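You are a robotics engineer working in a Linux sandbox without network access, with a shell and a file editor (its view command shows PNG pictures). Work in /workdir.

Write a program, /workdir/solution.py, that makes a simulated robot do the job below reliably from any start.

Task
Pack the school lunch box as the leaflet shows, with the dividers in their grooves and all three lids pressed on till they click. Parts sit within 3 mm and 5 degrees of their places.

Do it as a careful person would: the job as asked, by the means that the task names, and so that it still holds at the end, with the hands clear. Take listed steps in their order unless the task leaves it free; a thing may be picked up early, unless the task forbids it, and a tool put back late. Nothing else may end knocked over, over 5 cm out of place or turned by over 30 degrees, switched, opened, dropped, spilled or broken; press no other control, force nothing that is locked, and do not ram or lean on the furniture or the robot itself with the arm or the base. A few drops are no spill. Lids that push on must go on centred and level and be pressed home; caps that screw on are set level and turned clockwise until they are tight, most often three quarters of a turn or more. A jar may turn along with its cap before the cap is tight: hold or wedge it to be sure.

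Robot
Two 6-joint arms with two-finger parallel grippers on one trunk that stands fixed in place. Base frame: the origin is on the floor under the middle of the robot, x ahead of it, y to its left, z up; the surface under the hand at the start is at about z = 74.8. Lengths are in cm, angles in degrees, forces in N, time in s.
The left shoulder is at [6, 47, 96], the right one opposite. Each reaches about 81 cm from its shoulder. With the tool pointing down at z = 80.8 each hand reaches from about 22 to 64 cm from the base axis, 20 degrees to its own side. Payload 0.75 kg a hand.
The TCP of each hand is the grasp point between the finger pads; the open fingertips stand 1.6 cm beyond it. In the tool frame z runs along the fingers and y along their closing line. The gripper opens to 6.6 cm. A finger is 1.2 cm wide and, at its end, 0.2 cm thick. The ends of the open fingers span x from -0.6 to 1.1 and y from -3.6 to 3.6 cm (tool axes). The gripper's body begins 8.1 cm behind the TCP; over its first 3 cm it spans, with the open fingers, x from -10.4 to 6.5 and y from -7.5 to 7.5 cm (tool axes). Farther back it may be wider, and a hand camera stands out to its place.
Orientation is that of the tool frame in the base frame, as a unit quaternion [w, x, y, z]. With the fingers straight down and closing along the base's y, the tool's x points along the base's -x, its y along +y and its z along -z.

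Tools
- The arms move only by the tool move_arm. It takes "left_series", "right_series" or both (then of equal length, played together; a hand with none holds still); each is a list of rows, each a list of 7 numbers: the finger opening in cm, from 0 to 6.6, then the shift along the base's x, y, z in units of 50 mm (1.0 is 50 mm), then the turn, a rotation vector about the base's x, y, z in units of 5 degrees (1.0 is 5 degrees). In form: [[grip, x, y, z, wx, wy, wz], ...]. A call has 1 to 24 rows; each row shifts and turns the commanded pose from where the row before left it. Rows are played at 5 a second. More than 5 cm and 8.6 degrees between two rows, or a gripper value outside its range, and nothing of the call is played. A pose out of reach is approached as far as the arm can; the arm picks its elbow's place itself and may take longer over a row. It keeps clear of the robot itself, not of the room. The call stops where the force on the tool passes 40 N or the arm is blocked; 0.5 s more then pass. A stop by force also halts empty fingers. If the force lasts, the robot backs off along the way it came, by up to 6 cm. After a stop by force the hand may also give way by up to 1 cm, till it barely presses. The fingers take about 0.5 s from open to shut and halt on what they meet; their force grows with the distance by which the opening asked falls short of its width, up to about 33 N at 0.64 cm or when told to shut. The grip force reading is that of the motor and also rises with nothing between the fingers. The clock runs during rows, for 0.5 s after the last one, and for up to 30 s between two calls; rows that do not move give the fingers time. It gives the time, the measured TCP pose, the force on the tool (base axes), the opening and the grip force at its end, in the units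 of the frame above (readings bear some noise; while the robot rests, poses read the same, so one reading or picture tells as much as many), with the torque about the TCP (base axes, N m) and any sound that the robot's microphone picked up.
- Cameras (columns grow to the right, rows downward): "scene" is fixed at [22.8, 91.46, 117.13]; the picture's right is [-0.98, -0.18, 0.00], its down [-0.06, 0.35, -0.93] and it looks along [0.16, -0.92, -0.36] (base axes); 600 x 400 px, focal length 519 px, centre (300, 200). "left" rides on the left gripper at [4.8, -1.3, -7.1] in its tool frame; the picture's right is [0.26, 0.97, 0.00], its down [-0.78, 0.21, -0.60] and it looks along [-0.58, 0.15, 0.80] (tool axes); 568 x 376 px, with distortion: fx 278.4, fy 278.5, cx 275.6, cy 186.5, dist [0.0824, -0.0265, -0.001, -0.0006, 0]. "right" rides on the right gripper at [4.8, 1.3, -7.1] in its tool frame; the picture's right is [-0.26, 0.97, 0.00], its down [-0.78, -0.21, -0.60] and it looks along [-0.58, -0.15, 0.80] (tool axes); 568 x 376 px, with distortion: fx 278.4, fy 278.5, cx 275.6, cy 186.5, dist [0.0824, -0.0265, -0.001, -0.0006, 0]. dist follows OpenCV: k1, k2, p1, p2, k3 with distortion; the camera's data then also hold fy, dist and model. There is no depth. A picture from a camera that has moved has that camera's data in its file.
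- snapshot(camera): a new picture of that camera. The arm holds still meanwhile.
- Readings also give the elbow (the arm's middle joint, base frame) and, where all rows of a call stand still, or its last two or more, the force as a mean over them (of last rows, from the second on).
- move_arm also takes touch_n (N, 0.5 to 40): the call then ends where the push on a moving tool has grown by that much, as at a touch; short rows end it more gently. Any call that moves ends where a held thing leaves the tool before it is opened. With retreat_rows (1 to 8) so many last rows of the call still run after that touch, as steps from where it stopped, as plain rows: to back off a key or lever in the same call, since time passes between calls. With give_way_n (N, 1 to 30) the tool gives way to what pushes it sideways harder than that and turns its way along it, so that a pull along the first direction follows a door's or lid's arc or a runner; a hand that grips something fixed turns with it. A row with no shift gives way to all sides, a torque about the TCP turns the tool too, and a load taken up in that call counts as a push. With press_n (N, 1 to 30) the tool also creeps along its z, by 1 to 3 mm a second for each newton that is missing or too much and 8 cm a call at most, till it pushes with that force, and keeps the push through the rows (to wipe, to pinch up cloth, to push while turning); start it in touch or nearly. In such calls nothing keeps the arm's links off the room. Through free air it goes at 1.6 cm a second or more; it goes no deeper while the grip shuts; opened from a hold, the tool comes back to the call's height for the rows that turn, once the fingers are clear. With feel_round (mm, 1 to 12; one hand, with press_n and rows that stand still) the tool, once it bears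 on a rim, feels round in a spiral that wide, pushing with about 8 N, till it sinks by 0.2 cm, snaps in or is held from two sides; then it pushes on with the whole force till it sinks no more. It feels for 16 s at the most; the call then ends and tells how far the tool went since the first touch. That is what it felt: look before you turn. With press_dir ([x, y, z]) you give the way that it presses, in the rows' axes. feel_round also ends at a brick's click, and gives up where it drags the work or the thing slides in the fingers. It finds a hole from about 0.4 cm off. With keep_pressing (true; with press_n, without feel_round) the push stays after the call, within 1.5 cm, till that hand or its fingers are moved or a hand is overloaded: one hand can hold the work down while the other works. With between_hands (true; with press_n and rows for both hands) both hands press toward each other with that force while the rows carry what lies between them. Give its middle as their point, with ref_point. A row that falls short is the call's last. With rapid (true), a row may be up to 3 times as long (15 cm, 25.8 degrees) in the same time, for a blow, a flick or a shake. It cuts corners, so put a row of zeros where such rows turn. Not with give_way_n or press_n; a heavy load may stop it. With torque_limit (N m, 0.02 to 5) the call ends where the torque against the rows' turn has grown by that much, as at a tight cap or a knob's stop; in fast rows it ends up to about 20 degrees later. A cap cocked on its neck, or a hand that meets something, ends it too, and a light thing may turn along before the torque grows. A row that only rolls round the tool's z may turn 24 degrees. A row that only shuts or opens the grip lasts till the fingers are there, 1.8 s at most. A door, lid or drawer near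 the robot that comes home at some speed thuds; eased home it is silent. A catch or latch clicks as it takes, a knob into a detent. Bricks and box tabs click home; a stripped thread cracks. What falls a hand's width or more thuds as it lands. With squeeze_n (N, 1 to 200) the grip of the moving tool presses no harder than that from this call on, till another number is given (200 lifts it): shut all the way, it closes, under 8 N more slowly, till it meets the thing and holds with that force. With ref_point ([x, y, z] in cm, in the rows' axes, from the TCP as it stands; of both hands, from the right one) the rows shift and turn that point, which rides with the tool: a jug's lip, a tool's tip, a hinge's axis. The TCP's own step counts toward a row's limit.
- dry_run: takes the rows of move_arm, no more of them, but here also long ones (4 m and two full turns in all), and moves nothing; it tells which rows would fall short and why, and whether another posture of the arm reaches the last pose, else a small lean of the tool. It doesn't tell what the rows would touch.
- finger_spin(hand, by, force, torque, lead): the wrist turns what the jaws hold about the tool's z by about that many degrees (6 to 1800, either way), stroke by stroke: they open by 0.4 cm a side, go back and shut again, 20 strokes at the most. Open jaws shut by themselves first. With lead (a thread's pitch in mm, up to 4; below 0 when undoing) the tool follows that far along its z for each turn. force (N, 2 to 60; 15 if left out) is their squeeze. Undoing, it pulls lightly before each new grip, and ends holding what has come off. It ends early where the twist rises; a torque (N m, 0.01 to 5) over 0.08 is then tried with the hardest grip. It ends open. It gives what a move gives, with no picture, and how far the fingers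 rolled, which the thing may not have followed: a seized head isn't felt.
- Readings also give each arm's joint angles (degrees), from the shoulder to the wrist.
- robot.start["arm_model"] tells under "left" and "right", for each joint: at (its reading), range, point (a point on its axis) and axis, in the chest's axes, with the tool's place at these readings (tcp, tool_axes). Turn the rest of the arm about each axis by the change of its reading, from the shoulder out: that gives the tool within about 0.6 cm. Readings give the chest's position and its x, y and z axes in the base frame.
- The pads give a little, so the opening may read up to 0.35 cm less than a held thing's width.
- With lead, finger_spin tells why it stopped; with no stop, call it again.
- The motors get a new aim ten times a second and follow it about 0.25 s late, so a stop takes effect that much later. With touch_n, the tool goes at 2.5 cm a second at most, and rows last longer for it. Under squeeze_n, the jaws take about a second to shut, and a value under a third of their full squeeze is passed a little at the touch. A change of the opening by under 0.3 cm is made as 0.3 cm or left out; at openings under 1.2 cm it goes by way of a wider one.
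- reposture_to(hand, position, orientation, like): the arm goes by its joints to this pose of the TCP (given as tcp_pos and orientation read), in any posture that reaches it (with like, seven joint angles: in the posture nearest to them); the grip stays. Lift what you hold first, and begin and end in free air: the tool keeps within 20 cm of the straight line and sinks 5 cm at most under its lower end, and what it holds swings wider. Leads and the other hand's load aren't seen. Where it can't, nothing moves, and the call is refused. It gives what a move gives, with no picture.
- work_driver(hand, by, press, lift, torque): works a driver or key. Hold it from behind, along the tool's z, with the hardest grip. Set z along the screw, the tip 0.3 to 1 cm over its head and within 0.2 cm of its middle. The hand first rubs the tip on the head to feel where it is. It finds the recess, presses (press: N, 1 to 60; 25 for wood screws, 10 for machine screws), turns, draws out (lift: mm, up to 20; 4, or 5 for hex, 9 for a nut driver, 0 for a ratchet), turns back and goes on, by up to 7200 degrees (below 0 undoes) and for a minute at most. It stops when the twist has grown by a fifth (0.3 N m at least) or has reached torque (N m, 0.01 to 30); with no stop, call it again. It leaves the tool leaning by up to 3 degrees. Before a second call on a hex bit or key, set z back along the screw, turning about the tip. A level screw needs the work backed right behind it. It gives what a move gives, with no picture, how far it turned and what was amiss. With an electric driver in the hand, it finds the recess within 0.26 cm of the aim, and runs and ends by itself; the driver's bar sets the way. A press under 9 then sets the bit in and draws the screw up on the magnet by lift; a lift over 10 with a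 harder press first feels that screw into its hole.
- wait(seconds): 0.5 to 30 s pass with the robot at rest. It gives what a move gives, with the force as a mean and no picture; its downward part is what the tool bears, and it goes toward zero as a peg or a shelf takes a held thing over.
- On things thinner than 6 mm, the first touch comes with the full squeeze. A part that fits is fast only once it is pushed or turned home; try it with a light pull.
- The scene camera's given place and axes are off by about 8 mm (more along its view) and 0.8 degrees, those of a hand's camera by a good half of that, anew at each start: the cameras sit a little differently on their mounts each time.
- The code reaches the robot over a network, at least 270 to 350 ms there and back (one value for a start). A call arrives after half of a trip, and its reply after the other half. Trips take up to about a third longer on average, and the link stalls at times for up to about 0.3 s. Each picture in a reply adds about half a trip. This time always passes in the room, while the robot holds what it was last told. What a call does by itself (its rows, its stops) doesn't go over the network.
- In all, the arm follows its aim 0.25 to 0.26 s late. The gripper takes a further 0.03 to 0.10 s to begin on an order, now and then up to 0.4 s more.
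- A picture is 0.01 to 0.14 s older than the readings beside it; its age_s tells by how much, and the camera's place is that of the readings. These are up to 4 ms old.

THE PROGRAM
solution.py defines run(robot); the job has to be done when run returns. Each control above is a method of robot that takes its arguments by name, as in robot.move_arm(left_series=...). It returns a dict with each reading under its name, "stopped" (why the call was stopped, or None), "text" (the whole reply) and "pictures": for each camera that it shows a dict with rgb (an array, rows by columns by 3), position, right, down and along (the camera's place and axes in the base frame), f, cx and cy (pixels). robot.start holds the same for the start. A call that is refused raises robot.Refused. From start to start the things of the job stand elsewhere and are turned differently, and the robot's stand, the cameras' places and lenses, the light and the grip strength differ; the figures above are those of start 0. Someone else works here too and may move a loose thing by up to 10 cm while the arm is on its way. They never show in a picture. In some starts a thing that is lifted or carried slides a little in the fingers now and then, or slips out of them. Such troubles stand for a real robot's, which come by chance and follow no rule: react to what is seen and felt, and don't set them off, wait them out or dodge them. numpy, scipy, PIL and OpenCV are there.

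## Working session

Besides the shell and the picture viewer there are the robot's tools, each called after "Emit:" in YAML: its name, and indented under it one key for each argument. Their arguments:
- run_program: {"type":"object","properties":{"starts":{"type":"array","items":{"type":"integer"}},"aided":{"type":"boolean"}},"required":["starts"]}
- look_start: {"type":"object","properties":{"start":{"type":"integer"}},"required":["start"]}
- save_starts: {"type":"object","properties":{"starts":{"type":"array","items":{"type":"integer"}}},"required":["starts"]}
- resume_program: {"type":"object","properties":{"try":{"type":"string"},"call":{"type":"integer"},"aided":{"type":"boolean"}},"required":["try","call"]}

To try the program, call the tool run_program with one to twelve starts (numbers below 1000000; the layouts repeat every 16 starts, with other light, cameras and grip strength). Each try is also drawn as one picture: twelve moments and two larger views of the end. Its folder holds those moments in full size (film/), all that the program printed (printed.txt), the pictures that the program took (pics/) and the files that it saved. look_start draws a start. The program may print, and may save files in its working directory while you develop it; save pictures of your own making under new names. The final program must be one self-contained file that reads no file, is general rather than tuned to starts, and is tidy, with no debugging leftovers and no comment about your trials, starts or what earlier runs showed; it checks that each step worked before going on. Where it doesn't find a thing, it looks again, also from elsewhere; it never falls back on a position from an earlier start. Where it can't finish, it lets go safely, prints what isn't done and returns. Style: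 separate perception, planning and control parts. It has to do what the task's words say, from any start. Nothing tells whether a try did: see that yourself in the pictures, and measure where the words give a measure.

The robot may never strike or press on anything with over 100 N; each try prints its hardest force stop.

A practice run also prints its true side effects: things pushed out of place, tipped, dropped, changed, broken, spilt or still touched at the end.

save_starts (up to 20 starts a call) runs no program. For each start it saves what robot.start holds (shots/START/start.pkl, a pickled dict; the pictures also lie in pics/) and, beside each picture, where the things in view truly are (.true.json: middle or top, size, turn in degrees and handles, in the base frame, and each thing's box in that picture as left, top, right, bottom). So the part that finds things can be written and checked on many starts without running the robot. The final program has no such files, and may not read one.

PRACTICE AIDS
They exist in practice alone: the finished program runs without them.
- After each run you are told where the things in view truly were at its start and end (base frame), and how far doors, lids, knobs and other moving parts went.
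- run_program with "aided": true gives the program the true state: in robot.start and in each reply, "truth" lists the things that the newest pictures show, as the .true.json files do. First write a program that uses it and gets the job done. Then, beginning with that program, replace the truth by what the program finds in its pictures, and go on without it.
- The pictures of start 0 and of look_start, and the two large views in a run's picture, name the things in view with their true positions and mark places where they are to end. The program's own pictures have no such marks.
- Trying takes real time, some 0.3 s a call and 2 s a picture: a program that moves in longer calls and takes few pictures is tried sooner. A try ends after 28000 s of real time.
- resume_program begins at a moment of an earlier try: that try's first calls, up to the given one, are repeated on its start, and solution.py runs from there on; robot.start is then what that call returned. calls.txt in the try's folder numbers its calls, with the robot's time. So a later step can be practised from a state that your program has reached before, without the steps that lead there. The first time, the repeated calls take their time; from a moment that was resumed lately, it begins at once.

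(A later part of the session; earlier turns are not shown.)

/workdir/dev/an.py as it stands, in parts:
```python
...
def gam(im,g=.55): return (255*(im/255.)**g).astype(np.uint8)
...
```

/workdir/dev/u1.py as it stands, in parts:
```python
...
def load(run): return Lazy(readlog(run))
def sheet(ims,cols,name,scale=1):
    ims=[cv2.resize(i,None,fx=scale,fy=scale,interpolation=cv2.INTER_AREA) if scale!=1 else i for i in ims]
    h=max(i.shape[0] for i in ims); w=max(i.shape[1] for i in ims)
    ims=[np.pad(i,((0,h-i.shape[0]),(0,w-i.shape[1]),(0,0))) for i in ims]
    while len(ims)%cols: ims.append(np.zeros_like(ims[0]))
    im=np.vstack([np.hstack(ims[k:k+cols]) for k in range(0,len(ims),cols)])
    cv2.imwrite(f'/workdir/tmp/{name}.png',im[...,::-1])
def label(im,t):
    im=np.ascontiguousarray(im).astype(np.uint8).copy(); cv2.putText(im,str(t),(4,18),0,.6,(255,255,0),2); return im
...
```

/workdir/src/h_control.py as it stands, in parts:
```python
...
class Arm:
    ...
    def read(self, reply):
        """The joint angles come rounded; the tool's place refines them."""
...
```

Emit:
run_program:
  starts: [145,147,150,152,154,155]
  aided: true

```text
start 145: the program ran to its end; ended at 788 s after 280 calls; force stops 0; side effects: none; picture: runs/023_start145/film.png
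truly, at the start (base frame, cm): teal lunch box middle [46.2, 13.8, 77.1], turned -90.0 degrees; long divider middle [34.7, 48.8, 78.0], turned 0.0 degrees; short divider middle [34.4, 34.6, 78.0], turned 0.0 degrees; long divider middle [39.0, 48.8, 78.0], turned 0.0 degrees; short divider middle [38.7, 34.6, 78.0], turned 0.0 degrees; freezer block middle [56.5, -10.6, 76.8], turned 0.0 degrees; sandwich quarter middle [31.6, -3.4, 77.4], turned -43.0 degrees; sandwich quarter middle [30.5, -31.3, 77.1], turned 174.0 degrees; purple snack pot middle [48.0, -6.6, 78.5], turned -90.0 degrees; yellow snack pot middle [48.0, -16.4, 78.5], turned -90.0 degrees; satsuma middle [40.6, -12.1, 78.0], turned -90.0 degrees; chocolate muffin middle [32.3, -16.7, 78.3], turned -159.0 degrees; purple pot lid middle [56.6, -26.2, 76.6], turned -90.0 degrees; yellow pot lid middle [48.1, -26.2, 76.6], turned -90.0 degrees; lunch box lid middle [51.4, 43.8, 78.5], turned -90.0 degrees; grey snack board middle [45.2, -16.4, 75.4], turned -90.0 degrees
truly, at the end (base frame, cm): teal lunch box middle [36.6, 9.9, 77.1], turned -90.0 degrees; long divider middle [29.7, 48.8, 75.2], turned 179.0 degrees; short divider middle [35.0, 34.5, 78.0], turned -1.0 degrees; long divider middle [36.9, 48.8, 77.1], turned 0.0 degrees; short divider middle [39.2, 34.4, 78.0], turned 0.0 degrees; freezer block middle [56.5, -10.6, 76.8], turned 0.0 degrees; sandwich quarter middle [57.6, 23.6, 76.2], turned 59.0 degrees; sandwich quarter middle [30.5, -31.3, 77.1], turned 174.0 degrees; purple snack pot middle [48.0, -6.6, 78.5], turned -90.0 degrees; yellow snack pot middle [48.0, -16.4, 78.5], turned -90.0 degrees; satsuma middle [40.6, -12.1, 78.0], turned -90.0 degrees; chocolate muffin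 middle [32.3, -16.7, 78.3], turned -159.0 degrees; purple pot lid middle [56.6, -26.2, 76.6], turned -90.0 degrees; yellow pot lid middle [48.1, -26.2, 76.6], turned -90.0 degrees; lunch box lid middle [52.2, 43.6, 78.5], turned -90.0 degrees; white draining board middle [46.8, 43.6, 76.0], turned -90.0 degrees
Giving up: the long divider can't be put in its place.
Not done: long divider, long divider, short divider, short divider, freezer block, sandwich, sandwich, purple pot, yellow pot, purple pot lid, yellow pot lid, muffin, satsuma, box lid.

start 147: the program ran to its end; ended at 4820 s after 1579 calls; force stops 0; side effects: lunch short0 on the floor; picture: runs/023_start147/film.png
truly, at the start (base frame, cm): teal lunch box middle [46.2, 3.8, 77.1], turned -90.0 degrees; long divider middle [34.1, 39.1, 78.0], turned -2.0 degrees; short divider middle [33.5, 24.9, 78.0], turned -2.0 degrees; long divider middle [38.4, 39.0, 78.0], turned -2.0 degrees; short divider middle [37.8, 24.8, 78.0], turned -2.0 degrees; freezer block middle [57.5, -20.4, 76.8], turned 0.0 degrees; sandwich quarter middle [35.2, -15.7, 77.4], turned -90.0 degrees; sandwich quarter middle [31.4, -41.3, 76.9], turned -99.0 degrees; purple snack pot middle [31.1, 2.3, 77.3], turned -95.0 degrees; yellow snack pot middle [49.0, -26.2, 78.5], turned -90.0 degrees; satsuma middle [41.6, -21.9, 78.0], turned -90.0 degrees; chocolate muffin middle [33.5, -23.6, 78.3], turned -140.0 degrees; purple pot lid middle [57.5, -36.0, 76.6], turned -90.0 degrees; yellow pot lid middle [49.0, -36.0, 76.6], turned -90.0 degrees; lunch box lid middle [50.7, 33.7, 78.5], turned -92.0 degrees; white draining board middle [45.5, 33.8, 76.0], turned -92.0 degrees
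truly, at the end (base frame, cm): teal lunch box middle [45.6, 2.3, 77.1], turned -90.0 degrees; long divider middle [45.6, 6.2, 77.2], turned 90.0 degrees; long divider middle [45.6, -1.5, 77.2], turned -90.0 degrees; short divider middle [45.7, 9.5, 77.2], turned -180.0 degrees; freezer block middle [57.5, -20.4, 76.8], turned 0.0 degrees; sandwich quarter middle [35.2, -15.7, 77.4], turned -90.0 degrees; sandwich quarter middle [31.4, -41.3, 76.9], turned -99.0 degrees; purple snack pot middle [48.4, -16.8, 78.5], turned -125.0 degrees; yellow snack pot middle [49.0, -26.2, 78.5], turned -90.0 degrees; satsuma middle [41.6, -21.9, 78.0], turned -90.0 degrees; chocolate muffin middle [33.5, -23.6, 78.3], turned -140.0 degrees; purple pot lid middle [57.5, -36.0, 76.6], turned -90.0 degrees; yellow pot lid middle [49.0, -36.0, 76.6], turned -90.0 degrees; lunch box lid middle [50.7, 33.7, 78.5], turned -92.0 degrees; white draining board middle [45.5, 33.8, 76.0], turned -92.0 degrees; grey snack board middle [46.2, -26.2, 75.4], turned -90.0 degrees
Giving up: the short divider isn't to be seen.
Not done: short divider, freezer block, sandwich, sandwich, purple pot, yellow pot, purple pot lid, yellow pot lid, muffin, satsuma, box lid.

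start 150: the program ran to its end; ended at 1023 s after 386 calls; force stops 0; side effects: none; picture: runs/023_start150/film.png
truly, at the start (base frame, cm): teal lunch box middle [46.2, 3.8, 77.1], turned -90.0 degrees; long divider middle [33.8, 41.2, 78.0], turned 3.0 degrees; short divider middle [34.2, 27.0, 78.0], turned 3.0 degrees; long divider middle [38.1, 41.4, 78.0], turned 3.0 degrees; short divider middle [38.5, 27.2, 78.0], turned 3.0 degrees; freezer block middle [57.5, -20.4, 76.8], turned 0.0 degrees; sandwich quarter middle [33.4, -12.9, 77.4], turned 52.0 degrees; sandwich quarter middle [32.7, -39.5, 77.4], turned 34.0 degrees; purple snack pot middle [49.0, -16.4, 78.5], turned -90.0 degrees; yellow snack pot middle [49.0, -26.2, 78.5], turned -90.0 degrees; satsuma middle [33.7, -23.9, 78.0], turned -122.0 degrees; chocolate muffin middle [41.6, -30.5, 78.3], turned -90.0 degrees; purple pot lid middle [57.5, -36.0, 76.6], turned -90.0 degrees; yellow pot lid middle [49.0, -36.0, 76.6], turned -90.0 degrees; lunch box lid middle [50.8, 37.0, 78.5], turned -87.0 degrees; grey snack board middle [46.2, -26.2, 75.4], turned -90.0 degrees
truly, at the end (base frame, cm): teal lunch box middle [44.6, 7.0, 77.1], turned -89.0 degrees; long divider middle [44.5, 10.8, 77.2], turned 91.0 degrees; short divider middle [34.2, 27.0, 78.0], turned 3.0 degrees; long divider middle [40.4, 41.5, 77.3], turned 1.0 degrees; short divider middle [38.5, 27.2, 78.0], turned 3.0 degrees; freezer block middle [57.5, -20.4, 76.8], turned 0.0 degrees; sandwich quarter middle [40.5, -16.9, 77.4], turned 180.0 degrees; sandwich quarter middle [32.7, -39.5, 77.4], turned 34.0 degrees; purple snack pot middle [49.0, -16.4, 78.5], turned -90.0 degrees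; yellow snack pot middle [49.0, -26.2, 78.5], turned -90.0 degrees; satsuma middle [33.7, -23.9, 78.0], turned -122.0 degrees; chocolate muffin middle [41.6, -30.5, 78.3], turned -90.0 degrees; purple pot lid middle [57.5, -36.0, 76.6], turned -90.0 degrees; yellow pot lid middle [49.0, -36.0, 76.6], turned -90.0 degrees; lunch box lid middle [50.8, 37.0, 78.5], turned -87.0 degrees; white draining board middle [45.6, 36.8, 76.0], turned -87.0 degrees
Giving up: the long divider can't be put in its place.
Not done: long divider, short divider, short divider, freezer block, sandwich, sandwich, purple pot, yellow pot, purple pot lid, yellow pot lid, muffin, satsuma, box lid.

start 152: the program ran to its end; ended at 1166 s after 417 calls; force stops 0; side effects: none; picture: runs/023_start152/film.png
truly, at the start (base frame, cm): teal lunch box middle [46.2, 3.8, 77.1], turned -90.0 degrees; long divider middle [34.7, 38.8, 78.0], turned 0.0 degrees; short divider middle [34.4, 24.6, 78.0], turned 0.0 degrees; long divider middle [39.0, 38.8, 78.0], turned 0.0 degrees; short divider middle [38.7, 24.6, 78.0], turned 0.0 degrees; freezer block middle [57.5, -20.4, 76.8], turned 0.0 degrees; sandwich quarter middle [35.2, -15.7, 77.4], turned -90.0 degrees; sandwich quarter middle [30.2, -40.2, 77.0], turned 4.0 degrees; purple snack pot middle [30.4, -1.8, 77.3], turned 75.0 degrees; yellow snack pot middle [49.0, -26.2, 78.5], turned -90.0 degrees; satsuma middle [41.6, -21.9, 78.0], turned -90.0 degrees; chocolate muffin middle [41.6, -30.5, 78.3], turned -90.0 degrees; purple pot lid middle [57.5, -36.0, 76.6], turned -90.0 degrees; yellow pot lid middle [32.5, -25.0, 76.6], turned 17.0 degrees; lunch box lid middle [51.4, 33.8, 78.5], turned -90.0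 degrees; grey snack board middle [46.2, -26.2, 75.4], turned -90.0 degrees
truly, at the end (base frame, cm): teal lunch box middle [43.7, 2.3, 77.1], turned -90.0 degrees; long divider middle [43.7, 6.1, 77.2], turned 90.0 degrees; short divider middle [34.6, 24.6, 78.0], turned 0.0 degrees; long divider middle [41.4, 38.1, 76.8], turned 180.0 degrees; short divider middle [38.9, 24.5, 78.0], turned 0.0 degrees; freezer block middle [57.5, -20.4, 76.8], turned 0.0 degrees; sandwich quarter middle [35.2, -15.7, 77.4], turned -90.0 degrees; sandwich quarter middle [30.2, -40.2, 77.0], turned 4.0 degrees; purple snack pot middle [48.5, -16.0, 78.5], turned 42.0 degrees; yellow snack pot middle [49.0, -26.2, 78.5], turned -90.0 degrees; satsuma middle [41.6, -21.9, 78.0], turned -90.0 degrees; chocolate muffin middle [41.6, -30.5, 78.3], turned -90.0 degrees; purple pot lid middle [57.5, -36.0, 76.6], turned -90.0 degrees; yellow pot lid middle [32.5, -25.0, 76.6], turned 17.0 degrees; lunch box lid middle [52.7, 33.4, 78.5], turned -90.0 degrees; white draining board middle [46.5, 33.7, 76.0], turned -90.0 degrees
Giving up: the long divider can't be put in its place.
Not done: long divider, short divider, short divider, freezer block, sandwich, sandwich, purple pot, yellow pot, purple pot lid, yellow pot lid, muffin, satsuma, box lid.

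start 154: the program ran to its end; ended at 949 s after 355 calls; force stops 0; side effects: lunch long1 is still touched; picture: runs/023_start154/film.png
truly, at the start (base frame, cm): teal lunch box middle [51.2, -6.2, 77.1], turned -90.0 degrees; long divider middle [39.7, 28.8, 78.0], turned 0.0 degrees; short divider middle [39.4, 14.6, 78.0], turned 0.0 degrees; long divider middle [44.0, 28.8, 78.0], turned 0.0 degrees; short divider middle [43.7, 14.6, 78.0], turned 0.0 degrees; freezer block middle [62.5, -30.4, 76.8], turned 0.0 degrees; sandwich quarter middle [37.8, -17.0, 76.2], turned -172.0 degrees; sandwich quarter middle [37.4, -51.1, 77.0], turned 90.0 degrees; purple snack pot middle [38.0, -25.0, 78.5], turned 78.0 degrees; yellow snack pot middle [54.0, -36.2, 78.5], turned -90.0 degrees; satsuma middle [46.6, -31.9, 78.0], turned -90.0 degrees; chocolate muffin middle [46.6, -40.5, 78.3], turned -90.0 degrees; purple pot lid middle [38.2, -35.6, 76.6], turned 169.0 degrees; yellow pot lid middle [54.0, -46.0, 76.6], turned -90.0 degrees; lunch box lid middle [56.4, 23.8, 78.5], turned -90.0 degrees; white draining board middle [51.2, 23.8, 76.0], turned -90.0 degrees
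truly, at the end (base frame, cm): teal lunch box middle [42.5, -1.9, 77.1], turned -92.0 degrees; long divider middle [42.6, 1.9, 77.2], turned 88.0 degrees; short divider middle [39.7, 14.5, 78.0], turned 0.0 degrees; long divider middle [38.0, -20.8, 101.1], turned 89.0 degrees; short divider middle [44.0, 14.5, 78.0], turned 0.0 degrees; freezer block middle [62.5, -30.4, 76.8], turned 0.0 degrees; sandwich quarter middle [53.0, -27.2, 77.4], turned 44.0 degrees; sandwich quarter middle [37.4, -51.1, 77.0], turned 90.0 degrees; purple snack pot middle [38.0, -25.0, 78.5], turned 78.0 degrees; yellow snack pot middle [54.0, -36.2, 78.5], turned -90.0 degrees; satsuma middle [46.6, -31.9, 78.0], turned -90.0 degrees; chocolate muffin middle [46.6, -40.5, 78.3], turned -90.0 degrees; purple pot lid middle [38.2, -35.6, 76.6], turned 169.0 degrees; yellow pot lid middle [54.0, -46.0, 76.6], turned -90.0 degrees; lunch box lid middle [59.1, 22.8, 78.5], turned -91.0 degrees; grey snack board middle [51.2, -36.2, 75.4], turned -90.0 degrees
Giving up: the long divider can't be put in its place.
While standing back, the long divider can't be brought to its place.
Not done: long divider, short divider, short divider, freezer block, sandwich, sandwich, purple pot, yellow pot, purple pot lid, yellow pot lid, muffin, satsuma, box lid.

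start 155: the program ran to its end; ended at 915 s after 373 calls; force stops 0; side effects: none; picture: runs/023_start155/film.png
truly, at the start (base frame, cm): teal lunch box middle [51.2, -1.2, 77.1], turned -90.0 degrees; long divider middle [39.7, 33.8, 78.0], turned 0.0 degrees; short divider middle [39.4, 19.6, 78.0], turned 0.0 degrees; long divider middle [44.0, 33.8, 78.0], turned 0.0 degrees; short divider middle [43.7, 19.6, 78.0], turned 0.0 degrees; freezer block middle [61.8, -25.4, 76.8], turned -3.0 degrees; sandwich quarter middle [38.0, -19.3, 77.4], turned -38.0 degrees; sandwich quarter middle [37.0, -45.0, 77.0], turned 177.0 degrees; purple snack pot middle [53.5, -21.0, 78.5], turned -93.0 degrees; yellow snack pot middle [53.1, -30.8, 78.5], turned -93.0 degrees; satsuma middle [35.5, -9.3, 76.8], turned -63.0 degrees; chocolate muffin middle [35.9, -30.5, 78.3], turned -130.0 degrees; purple pot lid middle [61.1, -40.9, 76.6], turned -93.0 degrees; yellow pot lid middle [52.7, -40.6, 76.6], turned -93.0 degrees; lunch box lid middle [56.4, 28.8, 78.5], turned -90.0 degrees; grey snack board middle [50.3, -30.7, 75.4], turned -93.0 degrees
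truly, at the end (base frame, cm): teal lunch box middle [42.1, 0.9, 77.1], turned -90.0 degrees; long divider middle [42.1, -2.9, 77.2], turned -90.0 degrees; short divider middle [42.2, 8.0, 77.2], turned 180.0 degrees; long divider middle [42.2, 4.7, 77.2], turned 90.0 degrees; short divider middle [42.1, -6.3, 77.2], turned 180.0 degrees; freezer block middle [61.8, -25.4, 76.8], turned -3.0 degrees; sandwich quarter middle [38.0, -19.3, 77.4], turned -38.0 degrees; sandwich quarter middle [37.0, -45.0, 77.0], turned 177.0 degrees; purple snack pot middle [53.5, -21.0, 78.5], turned -93.0 degrees; yellow snack pot middle [53.1, -30.8, 78.5], turned -93.0 degrees; satsuma middle [45.0, -25.4, 78.0], turned -77.0 degrees; chocolate muffin middle [35.9, -30.5, 78.3], turned -130.0 degrees; purple pot lid middle [61.1, -40.9, 76.6], turned -93.0 degrees; yellow pot lid middle [52.7, -40.6, 76.6], turned -93.0 degrees; lunch box lid middle [56.5, 28.8, 78.5], turned -90.0 degrees; grey snack board middle [50.3, -30.7, 75.4], turned -93.0 degrees
Giving up: enough.
Not done: freezer block, sandwich, sandwich, purple pot, yellow pot, purple pot lid, yellow pot lid, muffin, satsuma, box lid.
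```

```bash
cd /workdir; for s in 145 150 152; do echo "=== $s"; awk '/DROP/{f=1} f' runs/023_start$s/notes.txt | grep -v "REPLY\|  go " | cut -c1-190 | awk '!s[substr($0,11)]++' | head -42; done
```

```text
=== 145
  44   202 DROP long divider 0.1
  46   207 PRINT Going on after a mishap: the long divider slipped out of the fingers.
  46   207 look_for [long divider] [34.86 48.92 81.4 ]
  50   226 found 31 [('long divider', 3, '[-0.18 -0.02 -0.07]', 18, 108)]
  50   226 take long divider <left c0.6 at[2.65 0.  ] y0 l-0 t0,0> 2.0
  52   234    #31 adopt long divider m1.01 [38.91 49.08 76.  ] y-89 t0 [38.9, 48.8, 78.0]
  59   252    grip left 0 -> 0.18 32.7
  60   254    #33 l long divider True 69/72 v0.31 true [ 2.2 32.2  5.1] foot 3.0 y0 t0 est [ 1.88 32.22  5.12] y-89.3 t0.2
  60   254 DROP long divider -0.69
  62   260 look_for [long divider] [38.36 49.08 81.27]
  66   279 found 37 [('long divider', 3, '[-0.15  0.03 -0.14]', 15, 68)]
  66   279 turn_up <<run_path>.Step object at 0x7f8de4373a10>
  66   279  take long divider <left c2.3 at[-3.05  0.  ] y0 l-0 t0,0> 2.0
  68   291     #37 adopt long divider m0.90 [36.14 49.38 76.49] y91 t1 [36.2, 48.8, 77.1]
  68   291  take long divider <left c1.2 at[-2.93  0.  ] y0 l-5 t0,0> 2.0
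  71   301     #38 adopt long divider m1.00 [36.21 49.07 76.02] y91 t0 [36.2, 48.8, 77.1]
  78   319     grip left 0 -> 4.71 10.3
  79   322  !! take Trouble("the long divider isn't where it should be")
  79   322 !! turn_up Trouble("the long divider isn't where it should be")
  79   322 PRINT Going on after a mishap: the long divider isn't where it should be.
  79   322 look_for [long divider] [36.21 49.07 76.07]
  85   350 found 44 [('long divider', 4, '[-0.06 -0.   -0.26]', 15, 67)]
  85   350  take long divider <left c1.7 at[-2.7  0. ] y0 l-15 t0,0> 2.0
  87   361     #44 adopt long divider m0.98 [35.95 48.97 76.98] y91 t4 [35.9, 48.8, 77.8]
  87   361  take long divider <left c1.6 at[-3.3  0. ] y0 l10 t0,0> 2.0
  89   369     #45 adopt long divider m0.97 [35.99 49.5  76.88] y91 t3 [35.9, 48.8, 77.8]
  94   389     grip left 0 -> 1.33 9.9
  95   391 look_for [long divider] [36.04 49.17 77.21]
 101   418 found 51 [('long divider', 4, '[-0.33 -0.02 -0.21]', 14, 68)]
 101   418  take long divider <left c5.0 at[-3.56  0.  ] y0 l20 t0,0> 2.0
 104   432     #51 adopt long divider m1.00 [36.84 48.82 76.59] y89 t19 [36.9, 48.8, 77.1]
 104   432  take long divider <left c19.1 at[-4.7   0.26] y-2 l-15 t0,0> 2.0
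 107   442     #52 adopt long divider m0.99 [36.85 49.07 76.54] y90 t6 [36.9, 48.8, 77.1]
 107   442  take long divider <left c2.4 at[-2.7  0. ] y0 l-15 t0,0> 2.0
 109   449     #53 adopt long divider m1.03 [36.9  49.08 76.88] y90 t21 [36.9, 48.8, 77.1]
 109   449  take long divider <left c6.7 at[-3.05  0.  ] y0 l-0 t0,0> 2.0
 113   462     #54 adopt long divider m0.98 [36.69 49.17 76.45] y89 t11 [36.9, 48.8, 77.1]
 113   462  take long divider <left c14.2 at[-3.17  0.  ] y0 l5 t0,0> 2.0
 116   472     #55 adopt long divider m1.01 [36.8  49.49 76.48] y90 t18 [36.9, 48.8, 77.1]
 116   472 !! turn_up Trouble("the long divider can't be reached")
 116   472 PRINT Going on after a mishap: the long divider can't be reached.
 116   472 drag P[40.   17.99 74.8 ]
=== 150
  65   262 DROP long divider 0.6
  67   266 PRINT Going on after a mishap: the long divider slipped out of the fingers.
  67   266 look_for [long divider] [37.94 41.21 81.16]
  71   284 found 33 [('long divider', 3, '[0.09 0.02 0.23]', 17, 61)]
  71   284 take long divider <left c1.1 at[-1.84  0.  ] y0 l5 t0,0> 2.0
  73   291    #33 adopt long divider m1.09 [33.18 40.93 76.  ] y-87 t0 [33.8, 41.2, 78.0]
  80   309    grip left 0 -> 0.18 32.8
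  81   312    #35 l long divider True 72/72 v0.52 true [-1.58 40.58  5.2 ] foot 3.1 y3 t0 est [-2.09 40.33  5.17] y-88.7 t0.1
  81   312 DROP long divider -0.95
  83   317 look_for [long divider] [32.24 40.81 81.49]
  87   336 found 39 []
  87   336 take long divider <left c1.7 at[-2.74  0.  ] y180 l-5 t0,0> 2.0
  89   344    #39 adopt long divider m1.04 [32.34 40.86 76.  ] y-87 t0 [32.9, 41.1, 78.0]
  96   362    #41 l long divider True 72/74 v0.31 true [-2.39 40.41  5.2 ] foot 3.1 y3 t0 est [-2.92 40.32  5.13] y-88.2 t0.8
  96   362 slot_in left goal[0.   3.6  0.33]
 102   388    #42 l long divider True 72/75 v0.32 true [ 0.23  3.79 11.3 ] foot 8.6 y92 t5 est [-0.03  3.46 11.26] y0.3 t4.3
 102   388    #43 r long divider True 94/95 v1.33 true [ 0.23  3.79 11.3 ] foot 8.6 y92 t5 est [ 0.03  3.47 11.38] y0.2 t5.0
 103   392    #44 l long divider True 70/74 v0.31 true [0.34 3.89 8.1 ] foot 5.4 y92 t5 est [0.14 3.6  8.16] y0.2 t4.5
 103   392    #45 r long divider True 86/89 v1.31 true [0.34 3.89 8.1 ] foot 5.4 y92 t5 est [0.18 3.6  8.18] y0.2 t4.5
 104   395    #46 l long divider True 70/75 v0.31 true [0.24 3.89 7.8 ] foot 5.1 y92 t5 est [0.06 3.6  7.93] y-0.0 t4.9
 104   395    #47 r long divider True 88/88 v1.30 true [0.24 3.89 7.8 ] foot 5.1 y92 t5 est [0.08 3.6  7.94] y-0.0 t4.9
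 104   395    servo [ 0.02  0.01  0.05  0.18 -0.08 -0.04]
 107   406    #48 l long divider True 71/76 v0.31 true [0.03 3.8  5.  ] foot 2.9 y92 t0 est [0.   3.51 5.16] y0.1 t0.8
 107   406    #49 r long divider True 71/73 v1.12 true [0.03 3.8  5.  ] foot 2.9 y92 t0 est [-0.03  3.51  5.14] y-0.0 t0.5
 107   406    ends [-0.04 -0.09  2.83 -0.04 -0.08  2.7 ] true [0.03 3.8  5.  ] foot 2.9 y92 t0 est [-0.03  3.51  5.14] y-0.0 t0.5
 108   411  LETGO long divider fall 0.00 true [-0.07  3.8   2.6 ] foot 0.4 y92 t1 est [0.05 3.45 2.66] y0.2 t1.0
 115   434 INSPECT long divider true [-0.07  3.8   2.4 ] foot 0.4 y92 t0 est [0.05 3.59 2.43] y0.2 t0.2
 115   434 DONE long divider true [-0.07  3.8   2.4 ] foot 0.4 y92 t0 est [-0.    3.6   2.38] y-0.0 t0.0
 115   434 turn_up <<run_path>.Step object at 0x7f989b1e9d10>
 115   434  take long divider <left c10.8 at[-2.6  0. ] y0 l-20 t180,180> 2.0
 118   445     #53 adopt long divider m0.96 [40.11 41.48 77.34] y92 t30 [40.4, 41.5, 77.3]
 118   445 !! turn_up Trouble("the long divider can't be reached")
 118   445 PRINT Going on after a mishap: the long divider can't be reached.
 118   445 drag P[36.   3.8 74.8]
 127   476    grip left 0 -> 0.65 32.7
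 134   498  INSPECT lunch box true [36.6, 3.9] 1 est [36.06  3.73] 1.2
 134   498 drag P[40.    0.73 74.8 ]
 143   528    grip left 0 -> 0.65 33.0
 150   550  INSPECT lunch box true [40.5, 0.9] 1 est [40.03  0.74] 0.7
 150   550 drag P[36.    6.74 74.8 ]
 157   576    grip left 0 -> 0.65 32.9
 164   599  INSPECT lunch box true [36.5, 6.8] 1 est [36.09  6.72] 1.1
=== 152
  87   419 DROP long divider -0.32
  89   424 PRINT Going on after a mishap: the long divider slipped out of the fingers.
  89   424 look_for [long divider] [34.53 38.68 81.59]
  93   442 found 53 []
  93   442 take long divider <left c1.2 at[-2.74  0.  ] y180 l-5 t0,0> 2.0
  95   450    #53 adopt long divider m1.04 [34.58 38.41 76.  ] y-90 t0 [34.7, 38.4, 78.0]
 101   465    grip left 0 -> 0.18 32.8
 102   467    #55 l long divider True 67/70 v0.22 true [-1.16 36.73  5.1 ] foot 3.1 y0 t0 est [-1.64 36.72  5.14] y-90.8 t0.2
 102   467 slot_in left goal[0.   3.6  0.33]
 108   493    #56 l long divider True 62/72 v0.23 true [ 0.17  4.1  10.8 ] foot 7.7 y90 t9 est [ 0.21  3.79 11.11] y-0.1 t5.7
 108   493    #57 r long divider True 85/89 v1.26 true [ 0.17  4.1  10.9 ] foot 7.7 y90 t9 est [ 0.19  3.78 11.07] y-0.5 t7.7
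 109   497    #58 l long divider True 62/71 v0.24 true [0.27 3.9  7.8 ] foot 5.0 y91 t6 est [0.31 3.62 8.03] y0.1 t4.7
 109   497    #59 r long divider True 87/87 v1.28 true [0.27 3.9  7.8 ] foot 5.0 y91 t6 est [0.28 3.62 8.01] y-0.1 t5.2
 110   500    #60 l long divider True 62/71 v0.24 true [0.17 4.   7.8 ] foot 5.0 y91 t6 est [0.14 3.73 8.03] y0.0 t5.2
 110   500    #61 r long divider True 87/87 v1.28 true [0.17 4.   7.8 ] foot 5.0 y91 t6 est [0.15 3.73 8.03] y-0.0 t5.3
 111   503    #62 l long divider True 62/70 v0.24 true [0.27 3.8  7.9 ] foot 5.1 y91 t6 est [0.24 3.58 8.14] y0.2 t4.9
 111   503    #63 r long divider True 87/87 v1.28 true [0.27 3.8  7.9 ] foot 5.2 y91 t6 est [0.23 3.58 8.13] y0.2 t5.0
 112   506    #64 l long divider True 64/73 v0.25 true [0.16 3.7  8.  ] foot 5.3 y91 t5 est [0.18 3.49 8.25] y0.2 t5.0
 112   506    #65 r long divider True 88/88 v1.29 true [0.26 3.7  8.  ] foot 5.3 y91 t5 est [0.17 3.49 8.24] y0.2 t5.1
 112   506    servo [ 0.08 -0.12  0.36 -0.21  0.08  0.18]
 115   518    #66 l long divider True 61/72 v0.26 true [0.  3.7 5.3] foot 1.9 y91 t11 est [0.38 3.29 5.8 ] y0.5 t0.7
 115   518    #67 r long divider True 75/77 v1.17 true [0.  3.7 5.3] foot 1.9 y91 t11 est [0.19 3.18 5.5 ] y0.1 t10.3
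 115   518    ends [ 0.43 -0.4   1.75  0.68 -0.43  4.42] true [0.  3.7 5.3] foot 1.9 y91 t11 est [0.19 3.18 5.5 ] y0.1 t10.3
 115   518 !! slot_in Trouble('the long divider missed its grooves')
 115   518 PRINT Going on after a mishap: the long divider missed its grooves.
 118   526    #68 l long divider True 64/67 v0.29 true [-0.08  4.5  10.4 ] foot 7.7 y91 t5 est [ 0.2   4.17 10.58] y1.4 t5.3
 118   526    #69 r long divider True 81/82 v1.19 true [-0.08  4.5  10.5 ] foot 7.7 y91 t5 est [ 0.2   4.16 10.62] y1.5 t5.4
 119   530    #70 l long divider True 66/69 v0.30 true [-0.07  4.    7.6 ] foot 4.9 y90 t5 est [0.19 3.72 7.75] y0.5 t5.0
 119   530    #71 r long divider True 85/86 v1.27 true [-0.07  4.    7.6 ] foot 4.9 y90 t5 est [0.18 3.71 7.75] y0.4 t5.0
 120   533    #72 l long divider True 66/68 v0.29 true [-0.07  3.9   7.9 ] foot 5.3 y90 t5 est [0.2  3.6  8.06] y-0.0 t4.8
 120   533    #73 r long divider True 85/86 v1.27 true [0.03 3.9  7.9 ] foot 5.3 y90 t5 est [0.22 3.6  8.1 ] y-0.0 t4.8
 121   536    #74 l long divider True 68/70 v0.30 true [-0.07  3.8   7.9 ] foot 5.3 y90 t5 est [0.19 3.52 8.1 ] y-0.0 t5.0
 121   536    #75 r long divider True 86/86 v1.26 true [-0.07  3.8   7.9 ] foot 5.3 y90 t5 est [0.19 3.52 8.13] y-0.0 t5.0
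 122   539    #76 l long divider True 72/74 v0.32 true [-0.07  3.9   7.9 ] foot 5.3 y90 t5 est [0.22 3.59 8.11] y-0.0 t5.0
 122   539    #77 r long divider True 85/85 v1.25 true [-0.07  3.9   7.9 ] foot 5.3 y90 t5 est [0.22 3.59 8.14] y-0.0 t5.0
 123   542    #78 l long divider True 68/70 v0.30 true [0.03 3.9  8.  ] foot 5.3 y90 t5 est [0.21 3.54 8.16] y0.2 t4.9
 123   542    #79 r long divider True 86/86 v1.26 true [0.03 3.9  8.  ] foot 5.3 y90 t5 est [0.22 3.53 8.18] y0.2 t4.9
 124   545    #80 l long divider True 68/70 v0.30 true [-0.07  4.    7.7 ] foot 5.1 y90 t5 est [0.2  3.7  7.93] y0.2 t5.0
 124   545    #81 r long divider True 85/85 v1.25 true [-0.07  4.    7.7 ] foot 5.1 y90 t5 est [0.2  3.7  7.96] y0.2 t5.0
 124   545    servo [ 0.13 -0.06  0.08 -0.22 -0.    0.2 ]
 127   556    #82 l long divider True 67/71 v0.30 true [0.1 3.9 4.8] foot 2.7 y90 t0 est [0.16 3.81 5.06] y0.4 t0.4
 127   556    #83 r long divider True 70/70 v1.09 true [0.1 3.9 4.8] foot 2.7 y90 t0 est [0.18 3.54 5.05] y0.5 t0.3
```

```bash
cd /workdir; cat > dev/fl.sh <<'EOF'
#!/bin/bash
# main flow of a run: RUN_startS pattern-to-start lines
awk "/$2/{f=1} f" /workdir/runs/$1/notes.txt | grep "DROP\|found\|turn_up\|hand_over\|MEET\|DONE\|!!\|grip .* 0 ->\|adopt\|drag\|move_to\|heard\|PRINT Giv" | sed 's/<<run_path>.*//; s/Trouble//; s/long divider/LD/g; s/short divider/SD/g' | cut -c1-${4:-150} | head -${3:-40}
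EOF
chmod +x dev/fl.sh; for s in 152 154; do echo "=== $s"; dev/fl.sh 023_start$s DROP 45; done; echo == 155; dev/fl.sh 023_start155 DROP 60 130 | grep -v adopt
```

```text
=== 152
  87   419 DROP LD -0.32
  93   442 found 53 []
  95   450    #53 adopt LD m1.04 [34.58 38.41 76.  ] y-90 t0 [34.7, 38.4, 78.0]
 101   465    grip left 0 -> 0.18 32.8
 115   518 !! slot_in ('the LD missed its grooves')
 135   584 DONE LD true [0.  3.9 2.4] foot 0.4 y90 t0 est [0.   3.6  2.38] y0.0 t0.0
 137   591    #87 adopt LD m0.99 [38.93 38.83 76.  ] y-90 t0 [39.1, 38.8, 78.0]
 143   606    grip left 0 -> 0.18 33.1
 144   608 DROP LD 0.35
 150   633 found 93 [('LD', 3, '[ 0.38 -0.04  0.27]', 8, 100)]
 150   633 turn_up 
 153   649     #93 adopt LD m0.86 [41.43 38.19 77.16] y90 t10 [41.2, 38.2, 76.8]
 153   649 turn_up 
 155   663     #94 adopt LD m1.03 [41.41 38.22 76.84] y90 t10 [41.2, 38.2, 76.8]
 155   663 turn_up 
 158   673     #95 adopt LD m1.02 [41.4  38.22 76.83] y90 t10 [41.2, 38.2, 76.8]
 158   673 turn_up 
 160   684     #96 adopt LD m1.01 [41.4  38.22 76.84] y90 t10 [41.2, 38.2, 76.8]
 160   684 turn_up 
 162   695     #97 adopt LD m1.02 [41.4  38.32 76.92] y90 t10 [41.2, 38.2, 76.8]
 162   695 turn_up 
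 165   708     #98 adopt LD m0.99 [41.4  38.5  77.12] y90 t10 [41.2, 38.2, 76.8]
 165   708 turn_up 
 169   728     #99 adopt LD m0.82 [41.4  38.06 77.05] y89 t9 [41.2, 38.2, 76.8]
 173   739  !! take ("the left hand doesn't get to its aim")
 173   739 !! turn_up ("the left hand doesn't get to its aim")
 173   739 turn_up 
 177   752     #100 adopt LD m0.99 [41.43 38.15 76.85] y89 t3 [41.3, 38.2, 76.8]
 177   752 turn_up 
 180   763     #101 adopt LD m0.85 [41.46 37.99 77.17] y89 t3 [41.3, 38.2, 76.8]
 180   763 turn_up 
 185   784     #102 adopt LD m0.93 [41.45 38.25 77.13] y90 t10 [41.3, 38.2, 76.8]
 189   795  !! take ("the left hand doesn't get to its aim")
 189   795 !! turn_up ("the left hand doesn't get to its aim")
 189   795 turn_up 
 189   795 !! turn_up ("the LD can't be reached")
 189   795 drag P[36.5   5.03 74.8 ]
 202   838    grip left 0 -> 0.65 32.8
 209   860 turn_up 
 212   878     #107 adopt LD m0.94 [41.48 38.23 77.  ] y90 t10 [41.3, 38.2, 76.8]
 216   888  !! take ("the left hand doesn't get to its aim")
 216   888 !! turn_up ("the left hand doesn't get to its aim")
 216   888 turn_up 
 221   908     #108 adopt LD m0.92 [41.55 37.95 77.13] y90 t9 [41.4, 38.2, 76.8]
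 225   919  !! take ("the left hand doesn't get to its aim")
=== 154
  72   286 DROP LD 0.83
  78   308 found 35 [('LD', 3, '[-0.32  0.24  0.34]', 17, 72)]
  80   316    #35 adopt LD m1.01 [39.52 29.21 76.  ] y-89 t0 [39.7, 28.8, 78.0]
  85   329    grip left 0 -> 0.2 23.7
  86   332 DROP LD -1.17
  92   356 found 41 []
  94   365    #41 adopt LD m1.02 [38.19 28.96 76.  ] y-89 t0 [38.2, 28.7, 78.0]
  98   376    grip left 0 -> 0.2 23.0
 110   421 !! slot_in ('the LD missed its grooves')
 124   469 DONE LD true [-0.03  3.8   2.4 ] foot 0.4 y88 t0 est [0.   3.6  2.38] y-0.0 t0.0
 124   469 turn_up 
 126   480     #63 adopt LD m0.96 [46.19 29.85 76.75] y90 t17 [46.1, 29.2, 77.0]
 126   480 turn_up 
 129   494     #64 adopt LD m0.97 [46.16 29.83 76.83] y90 t18 [46.1, 29.2, 77.0]
 129   494 turn_up 
 131   505     #65 adopt LD m0.95 [46.16 29.86 76.82] y90 t18 [46.1, 29.2, 77.0]
 135   515  !! take ("the left hand doesn't get to its aim")
 135   515 !! turn_up ("the left hand doesn't get to its aim")
 135   515 turn_up 
 140   533     #66 adopt LD m0.97 [46.25 29.82 77.1 ] y90 t17 [46.1, 29.2, 77.0]
 140   533 turn_up 
 142   543     #67 adopt LD m1.00 [46.04 29.83 76.01] y91 t0 [46.1, 29.2, 77.0]
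 142   543 turn_up 
 145   556     #68 adopt LD m0.99 [46.07 29.56 76.66] y91 t18 [46.1, 29.2, 77.0]
 145   556 turn_up 
 149   570     #69 adopt LD m0.93 [46.17 29.71 76.99] y90 t17 [46.1, 29.2, 77.0]
 153   580  !! take ("the left hand doesn't get to its aim")
 153   580 !! turn_up ("the left hand doesn't get to its aim")
 153   580 turn_up 
 157   594     #70 adopt LD m0.97 [46.22 29.67 76.92] y90 t12 [46.2, 29.2, 77.0]
 161   605  !! take ("the left hand doesn't get to its aim")
 161   605 !! turn_up ("the left hand doesn't get to its aim")
 161   605 turn_up 
 165   620     #71 adopt LD m1.03 [46.25 30.   76.98] y90 t18 [46.2, 29.2, 77.0]
 165   620 turn_up 
 167   631     #72 adopt LD m0.98 [46.3  29.76 76.95] y90 t7 [46.2, 29.2, 77.0]
 167   631 turn_up 
 170   644     #73 adopt LD m1.03 [46.23 29.76 76.74] y91 t17 [46.2, 29.2, 77.0]
 170   644 turn_up 
 173   657     #74 adopt LD m0.99 [46.32 30.39 77.18] y91 t17 [46.2, 29.2, 77.0]
 173   657 turn_up 
 175   664     #75 adopt LD m0.99 [46.33 29.94 76.98] y90 t17 [46.2, 29.2, 77.0]
 175   664 turn_up 
 178   677     #76 adopt LD m0.97 [46.33 29.69 76.98] y90 t10 [46.2, 29.2, 77.0]
 178   677 turn_up 
== 155
  61   244 DROP LD -0.42
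  67   266 found 33 [('LD', 3, '[-0.3  -0.29 -1.12]', 0, 0)]
  75   290    grip left 0 -> 0.18 33.5
  97   372 DONE LD true [0.07 3.9  2.4 ] foot 0.4 y91 t0 est [0.   3.6  2.38] y-0.0 t0.0
 103   390    grip left 0 -> 0.18 33.0
 104   392 DROP LD -0.29
 110   417 found 57 [('LD', 3, '[-0.32  0.08  0.28]', 12, 73)]
 110   417 turn_up 
 118   447     grip left 0 -> 4.04 9.3
 119   450  hand_over left P[42.13 -2.58 75.1 ]
 128   484      grip right 0 -> 0.18 33.8
 128   484   MEET 0.18 [-40.  34.  82. -56.  41. 145.] [41. 29. 81. 42. 54. 20.] {'name': 'LD', 'centre': [41.1, -1.7, 91.4], 'siz
 150   561 DONE LD true [ 0.  -3.8  2.4] foot 0.4 y-89 t0 est [ 0.   -3.6   2.38] y180.0 t0.0
 158   582    grip left 0 -> 0.18 32.9
 159   585 DROP SD -1.19
 166   611 found 84 []
 171   627    grip left 0 -> 0.18 33.3
 190   702 DONE SD true [0.1 7.2 2.4] foot 0.4 y-180 t0 est [0.   7.12 2.38] y90.0 t0.0
 196   720    grip left 0 -> 0.18 32.9
 197   723 DROP SD -0.8
 205   757 found 105 [('SD', 3, '[-0.24  0.    0.05]', 0, 90)]
 205   757 turn_up 
 214   787     grip left 0 -> 4.06 10.0
 215   790  hand_over left P[42.44 -5.76 75.13]
 227   831      grip right 0 -> 0.18 33.2
 227   831   MEET 0.18 [-39.  34.  83. -60.  45. 149.] [41. 32. 79. 41. 51. 20.] {'name': 'SD', 'centre': [41.1, -1.3, 91.2], 'siz
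 248   910 DONE SD true [ 0.  -7.2  2.4] foot 0.4 y180 t0 est [-0.   -7.12  2.38] y90.0 t0.0
 248   910 PRINT Giving up: enough.
```

```bash
cd /workdir; echo == 147; dev/fl.sh 023_start147 DROP 400 130 | grep -v "adopt" | head -90
```

```text
== 147
  69   279 DROP LD -0.28
  75   302 found 38 [('LD', 3, '[0.25 0.03 0.28]', 19, 106)]
  82   322    grip left 0 -> 0.2 23.9
  83   324 DROP LD -1.17
  89   348 found 44 []
  96   368    grip left 0 -> 0.2 24.1
 116   440 DONE LD true [-0.17  3.8   2.4 ] foot 0.4 y89 t0 est [-0.    3.6   2.38] y-0.0 t0.0
 116   440 turn_up 
 118   453 turn_up 
 121   466 turn_up 
 126   487     grip left 0 -> 3.99 10.2
 127   489  hand_over left P[37.51 -1.89 75.14]
 137   524      grip right 0 -> 0.2 23.8
 137   524   MEET 0.2 [-67.  32.  89.  74.  33.  -4.] [ 31.  31.  82.  47.  80. -40.] {'name': 'LD', 'centre': [37.4, -8.3, 91.1],
 157   594 DONE LD true [ 0.07 -3.9   2.4 ] foot 0.4 y-91 t0 est [ 0.   -3.6   2.38] y180.0 t0.0
 162   608    grip left 0 -> 0.2 23.5
 163   611 DROP SD -0.69
 165   617 REPLY heard: thud
 195   788 found 109 [('SD', 0)]
 224   962 found 136 [('SD', 0)]
 253  1205 found 163 [('SD', 0)]
 282  1383 found 190 [('SD', 5, '[-4.29 -8.04 -2.66]', 1, 0)]
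 289  1402    grip left 0 -> 0.2 23.6
 290  1405 DROP SD 0.44
 296  1430 found 196 [('SD', 3, '[0.2  0.05 0.12]', 18, 108)]
 296  1430 turn_up 
 299  1440 turn_up 
 302  1448 turn_up 
 306  1462 turn_up 
 316  1491     grip left 0 -> 3.98 10.0
 317  1494  hand_over left P[37.89  8.61 75.17]
 329  1537      grip right 0 -> 0.2 25.0
 329  1537   MEET 0.2 [-29.  41.  81. -59.  95.  73.] [ 70.  33.  78. -31.  34. -34.] {'name': 'SD', 'centre': [33.8, 8.7, 90.9], 
 350  1612 DONE SD true [-0.02  7.1   2.4 ] foot 0.4 y179 t0 est [0.   7.12 2.38] y90.0 t0.0
 350  1612 turn_up 
 354  1627 turn_up 
 364  1658     grip left 0 -> 0.0 13.4
 365  1660  !! take ("the SD isn't where it should be")
 365  1660 !! turn_up ("the SD isn't where it should be")
 396  1839 found 249 [('SD', 0)]
 424  2013 found 276 [('SD', 0)]
 454  2274 found 303 [('SD', 0)]
 483  2455 found 330 [('SD', 4, '[ 1.67  8.7  -1.23]', 17, 0)]
 483  2455 turn_up 
 488  2472  !! take ("the SD isn't where it should be")
 488  2472 !! turn_up ("the SD isn't where it should be")
 523  2664 found 360 [('SD', 0)]
 552  2837 found 387 [('SD', 4, '[-3.89  7.87 -1.72]', 2, 0)]
 552  2837 turn_up 
 552  2837 !! turn_up ("the SD can't be reached")
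 552  2837 drag P[41.    0.89 74.8 ]
 558  2858    grip left 0 -> 0.66 24.0
 566  2882 turn_up 
 578  2920     grip left 0 -> 0.0 11.9
 579  2922  !! take ("the SD isn't where it should be")
 579  2922 !! turn_up ("the SD isn't where it should be")
 610  3100 found 421 [('SD', 0)]
 639  3278 found 448 [('SD', 5, '[-2.48  8.23 -2.24]', 0, 0)]
 639  3278 turn_up 
 642  3290 turn_up 
 650  3313  !! take ("the SD isn't where it should be")
 650  3313 !! turn_up ("the SD isn't where it should be")
 683  3509 found 479 [('SD', 0)]
 712  3692 found 506 [('SD', 5, '[-2.46  8.41 -2.24]', 0, 0)]
 712  3692 turn_up 
 719  3714 turn_up 
 724  3732 turn_up 
 724  3732 !! turn_up ("the SD can't be reached")
 724  3732 drag P[37.    4.76 74.8 ]
 734  3761    grip left 0 -> 0.66 23.9
 742  3786 turn_up 
 746  3802 turn_up 
 746  3802 !! turn_up ("the SD can't be reached")
 746  3802 drag P[44.   -0.35 74.8 ]
 752  3820    grip left 0 -> 0.66 23.5
 759  3844 turn_up 
 759  3844 !! turn_up ("the SD can't be reached")
 759  3844 drag P[40.    4.49 74.8 ]
 767  3868    grip left 0 -> 0.66 23.8
 774  3891 turn_up 
 774  3891 !! turn_up ("the SD can't be reached")
 774  3891 drag P[43.    3.37 74.8 ]
 781  3913    grip left 0 -> 0.66 23.7
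 788  3934 turn_up 
 788  3934 !! turn_up ("the SD can't be reached")
 788  3934 drag P[41.    7.19 74.8 ]
 795  3954    grip left 0 -> 0.66 24.2
 803  3981 turn_up 
 803  3981 !! turn_up ("the SD can't be reached")
 803  3981 drag P[46.    2.18 74.8 ]
```

```bash
cd /workdir; cat > dev/h2.py <<'EOF'
exec(open('/workdir/dev/u1.py').read())
ims=[]
for a in sys.argv[1:]:
    run,i=a.split(':'); L=load('023_start'+run); s=L[int(i)]
    ims.append(label(gam(s['c']['rgb'],.8),a))
sheet(ims,3,'a')
EOF
python3 dev/h2.py 152:91 152:92 152:99 154:64 154:65 150:53 145:38 145:43 147:226; grep -n "arm was\|  go \|REPLY" runs/023_start152/notes.txt | sed -n 1,200p | awk -F: '$1>0' | tail -22 | cut -c1-150
```

```text
136: 196   826    go left err [ 0.06 -0.16  0.33] [-1.4, 2.1, -2.1]
137: 198   830    go left err [-0.18  0.27 -0.33] [-3.2, 5.2, -3.5]
138: 199   833    go left err [ 0.17 -0.24  0.33] [-1.7, 3.4, -0.1]
139: 200   835    go left err [-0.06  0.12 -0.37] [-2.9, 4.9, -4.7]
145: 213   881     go left err [ 0.38 -0.23  1.58] [-9.0, 3.7, 18.7]
146: 214   884     go left err [ 0.41 -0.22  1.54] [-0.5, 1.9, 22.0]
147: 215   886     go left err [ 0.42 -0.23  1.54] [-17.4, 4.1, 23.9]
148: 216   888     go left err [ 0.44 -0.24  1.5 ] [-1.0, 2.1, 24.4]
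154: 217   900     go left err [-0.18  0.17 -0.46] [-4.4, 1.0, 0.2]
155: 219   904     go left err [ 0.01  0.17 -0.33] [-3.5, 0.6, 0.6]
157: 222   912     go left err [0.11 0.08 1.16] [-2.8, 3.2, 19.2]
158: 223   914     go left err [0.15 0.06 1.16] [-11.3, 2.7, 15.9]
159: 224   916     go left err [0.22 0.06 1.15] [-17.9, 4.8, 18.6]
160: 225   919     go left err [0.26 0.06 1.13] [-15.3, 5.3, 18.0]
166: 226   928     go left err [-0.15  0.02 -0.63] [8.0, -1.6, 0.0]
167: 228   932     go left err [-0.09 -0.02 -0.32] [4.1, -1.2, 1.1]
173: 235   967    go left err [-0.22 -0.03 -0.44] [2.5, -3.5, -4.0]
174: 237   971    go left err [-0.08  0.12 -0.31] [6.6, -6.8, -2.3]
175: 238   973    go left err [ 0.17 -0.05  0.48] [-6.9, 7.1, -0.1]
176: 240   978    go left err [ 0.15 -0.09  0.34] [5.0, -6.6, -0.2]
178: 245   990    go left err [-0.02  0.01  0.36] [-1.6, 1.3, 1.0]
185: 258  1041    go left err [ 0.04 -0.03  0.34] [-2.9, 2.2, -1.1]
```

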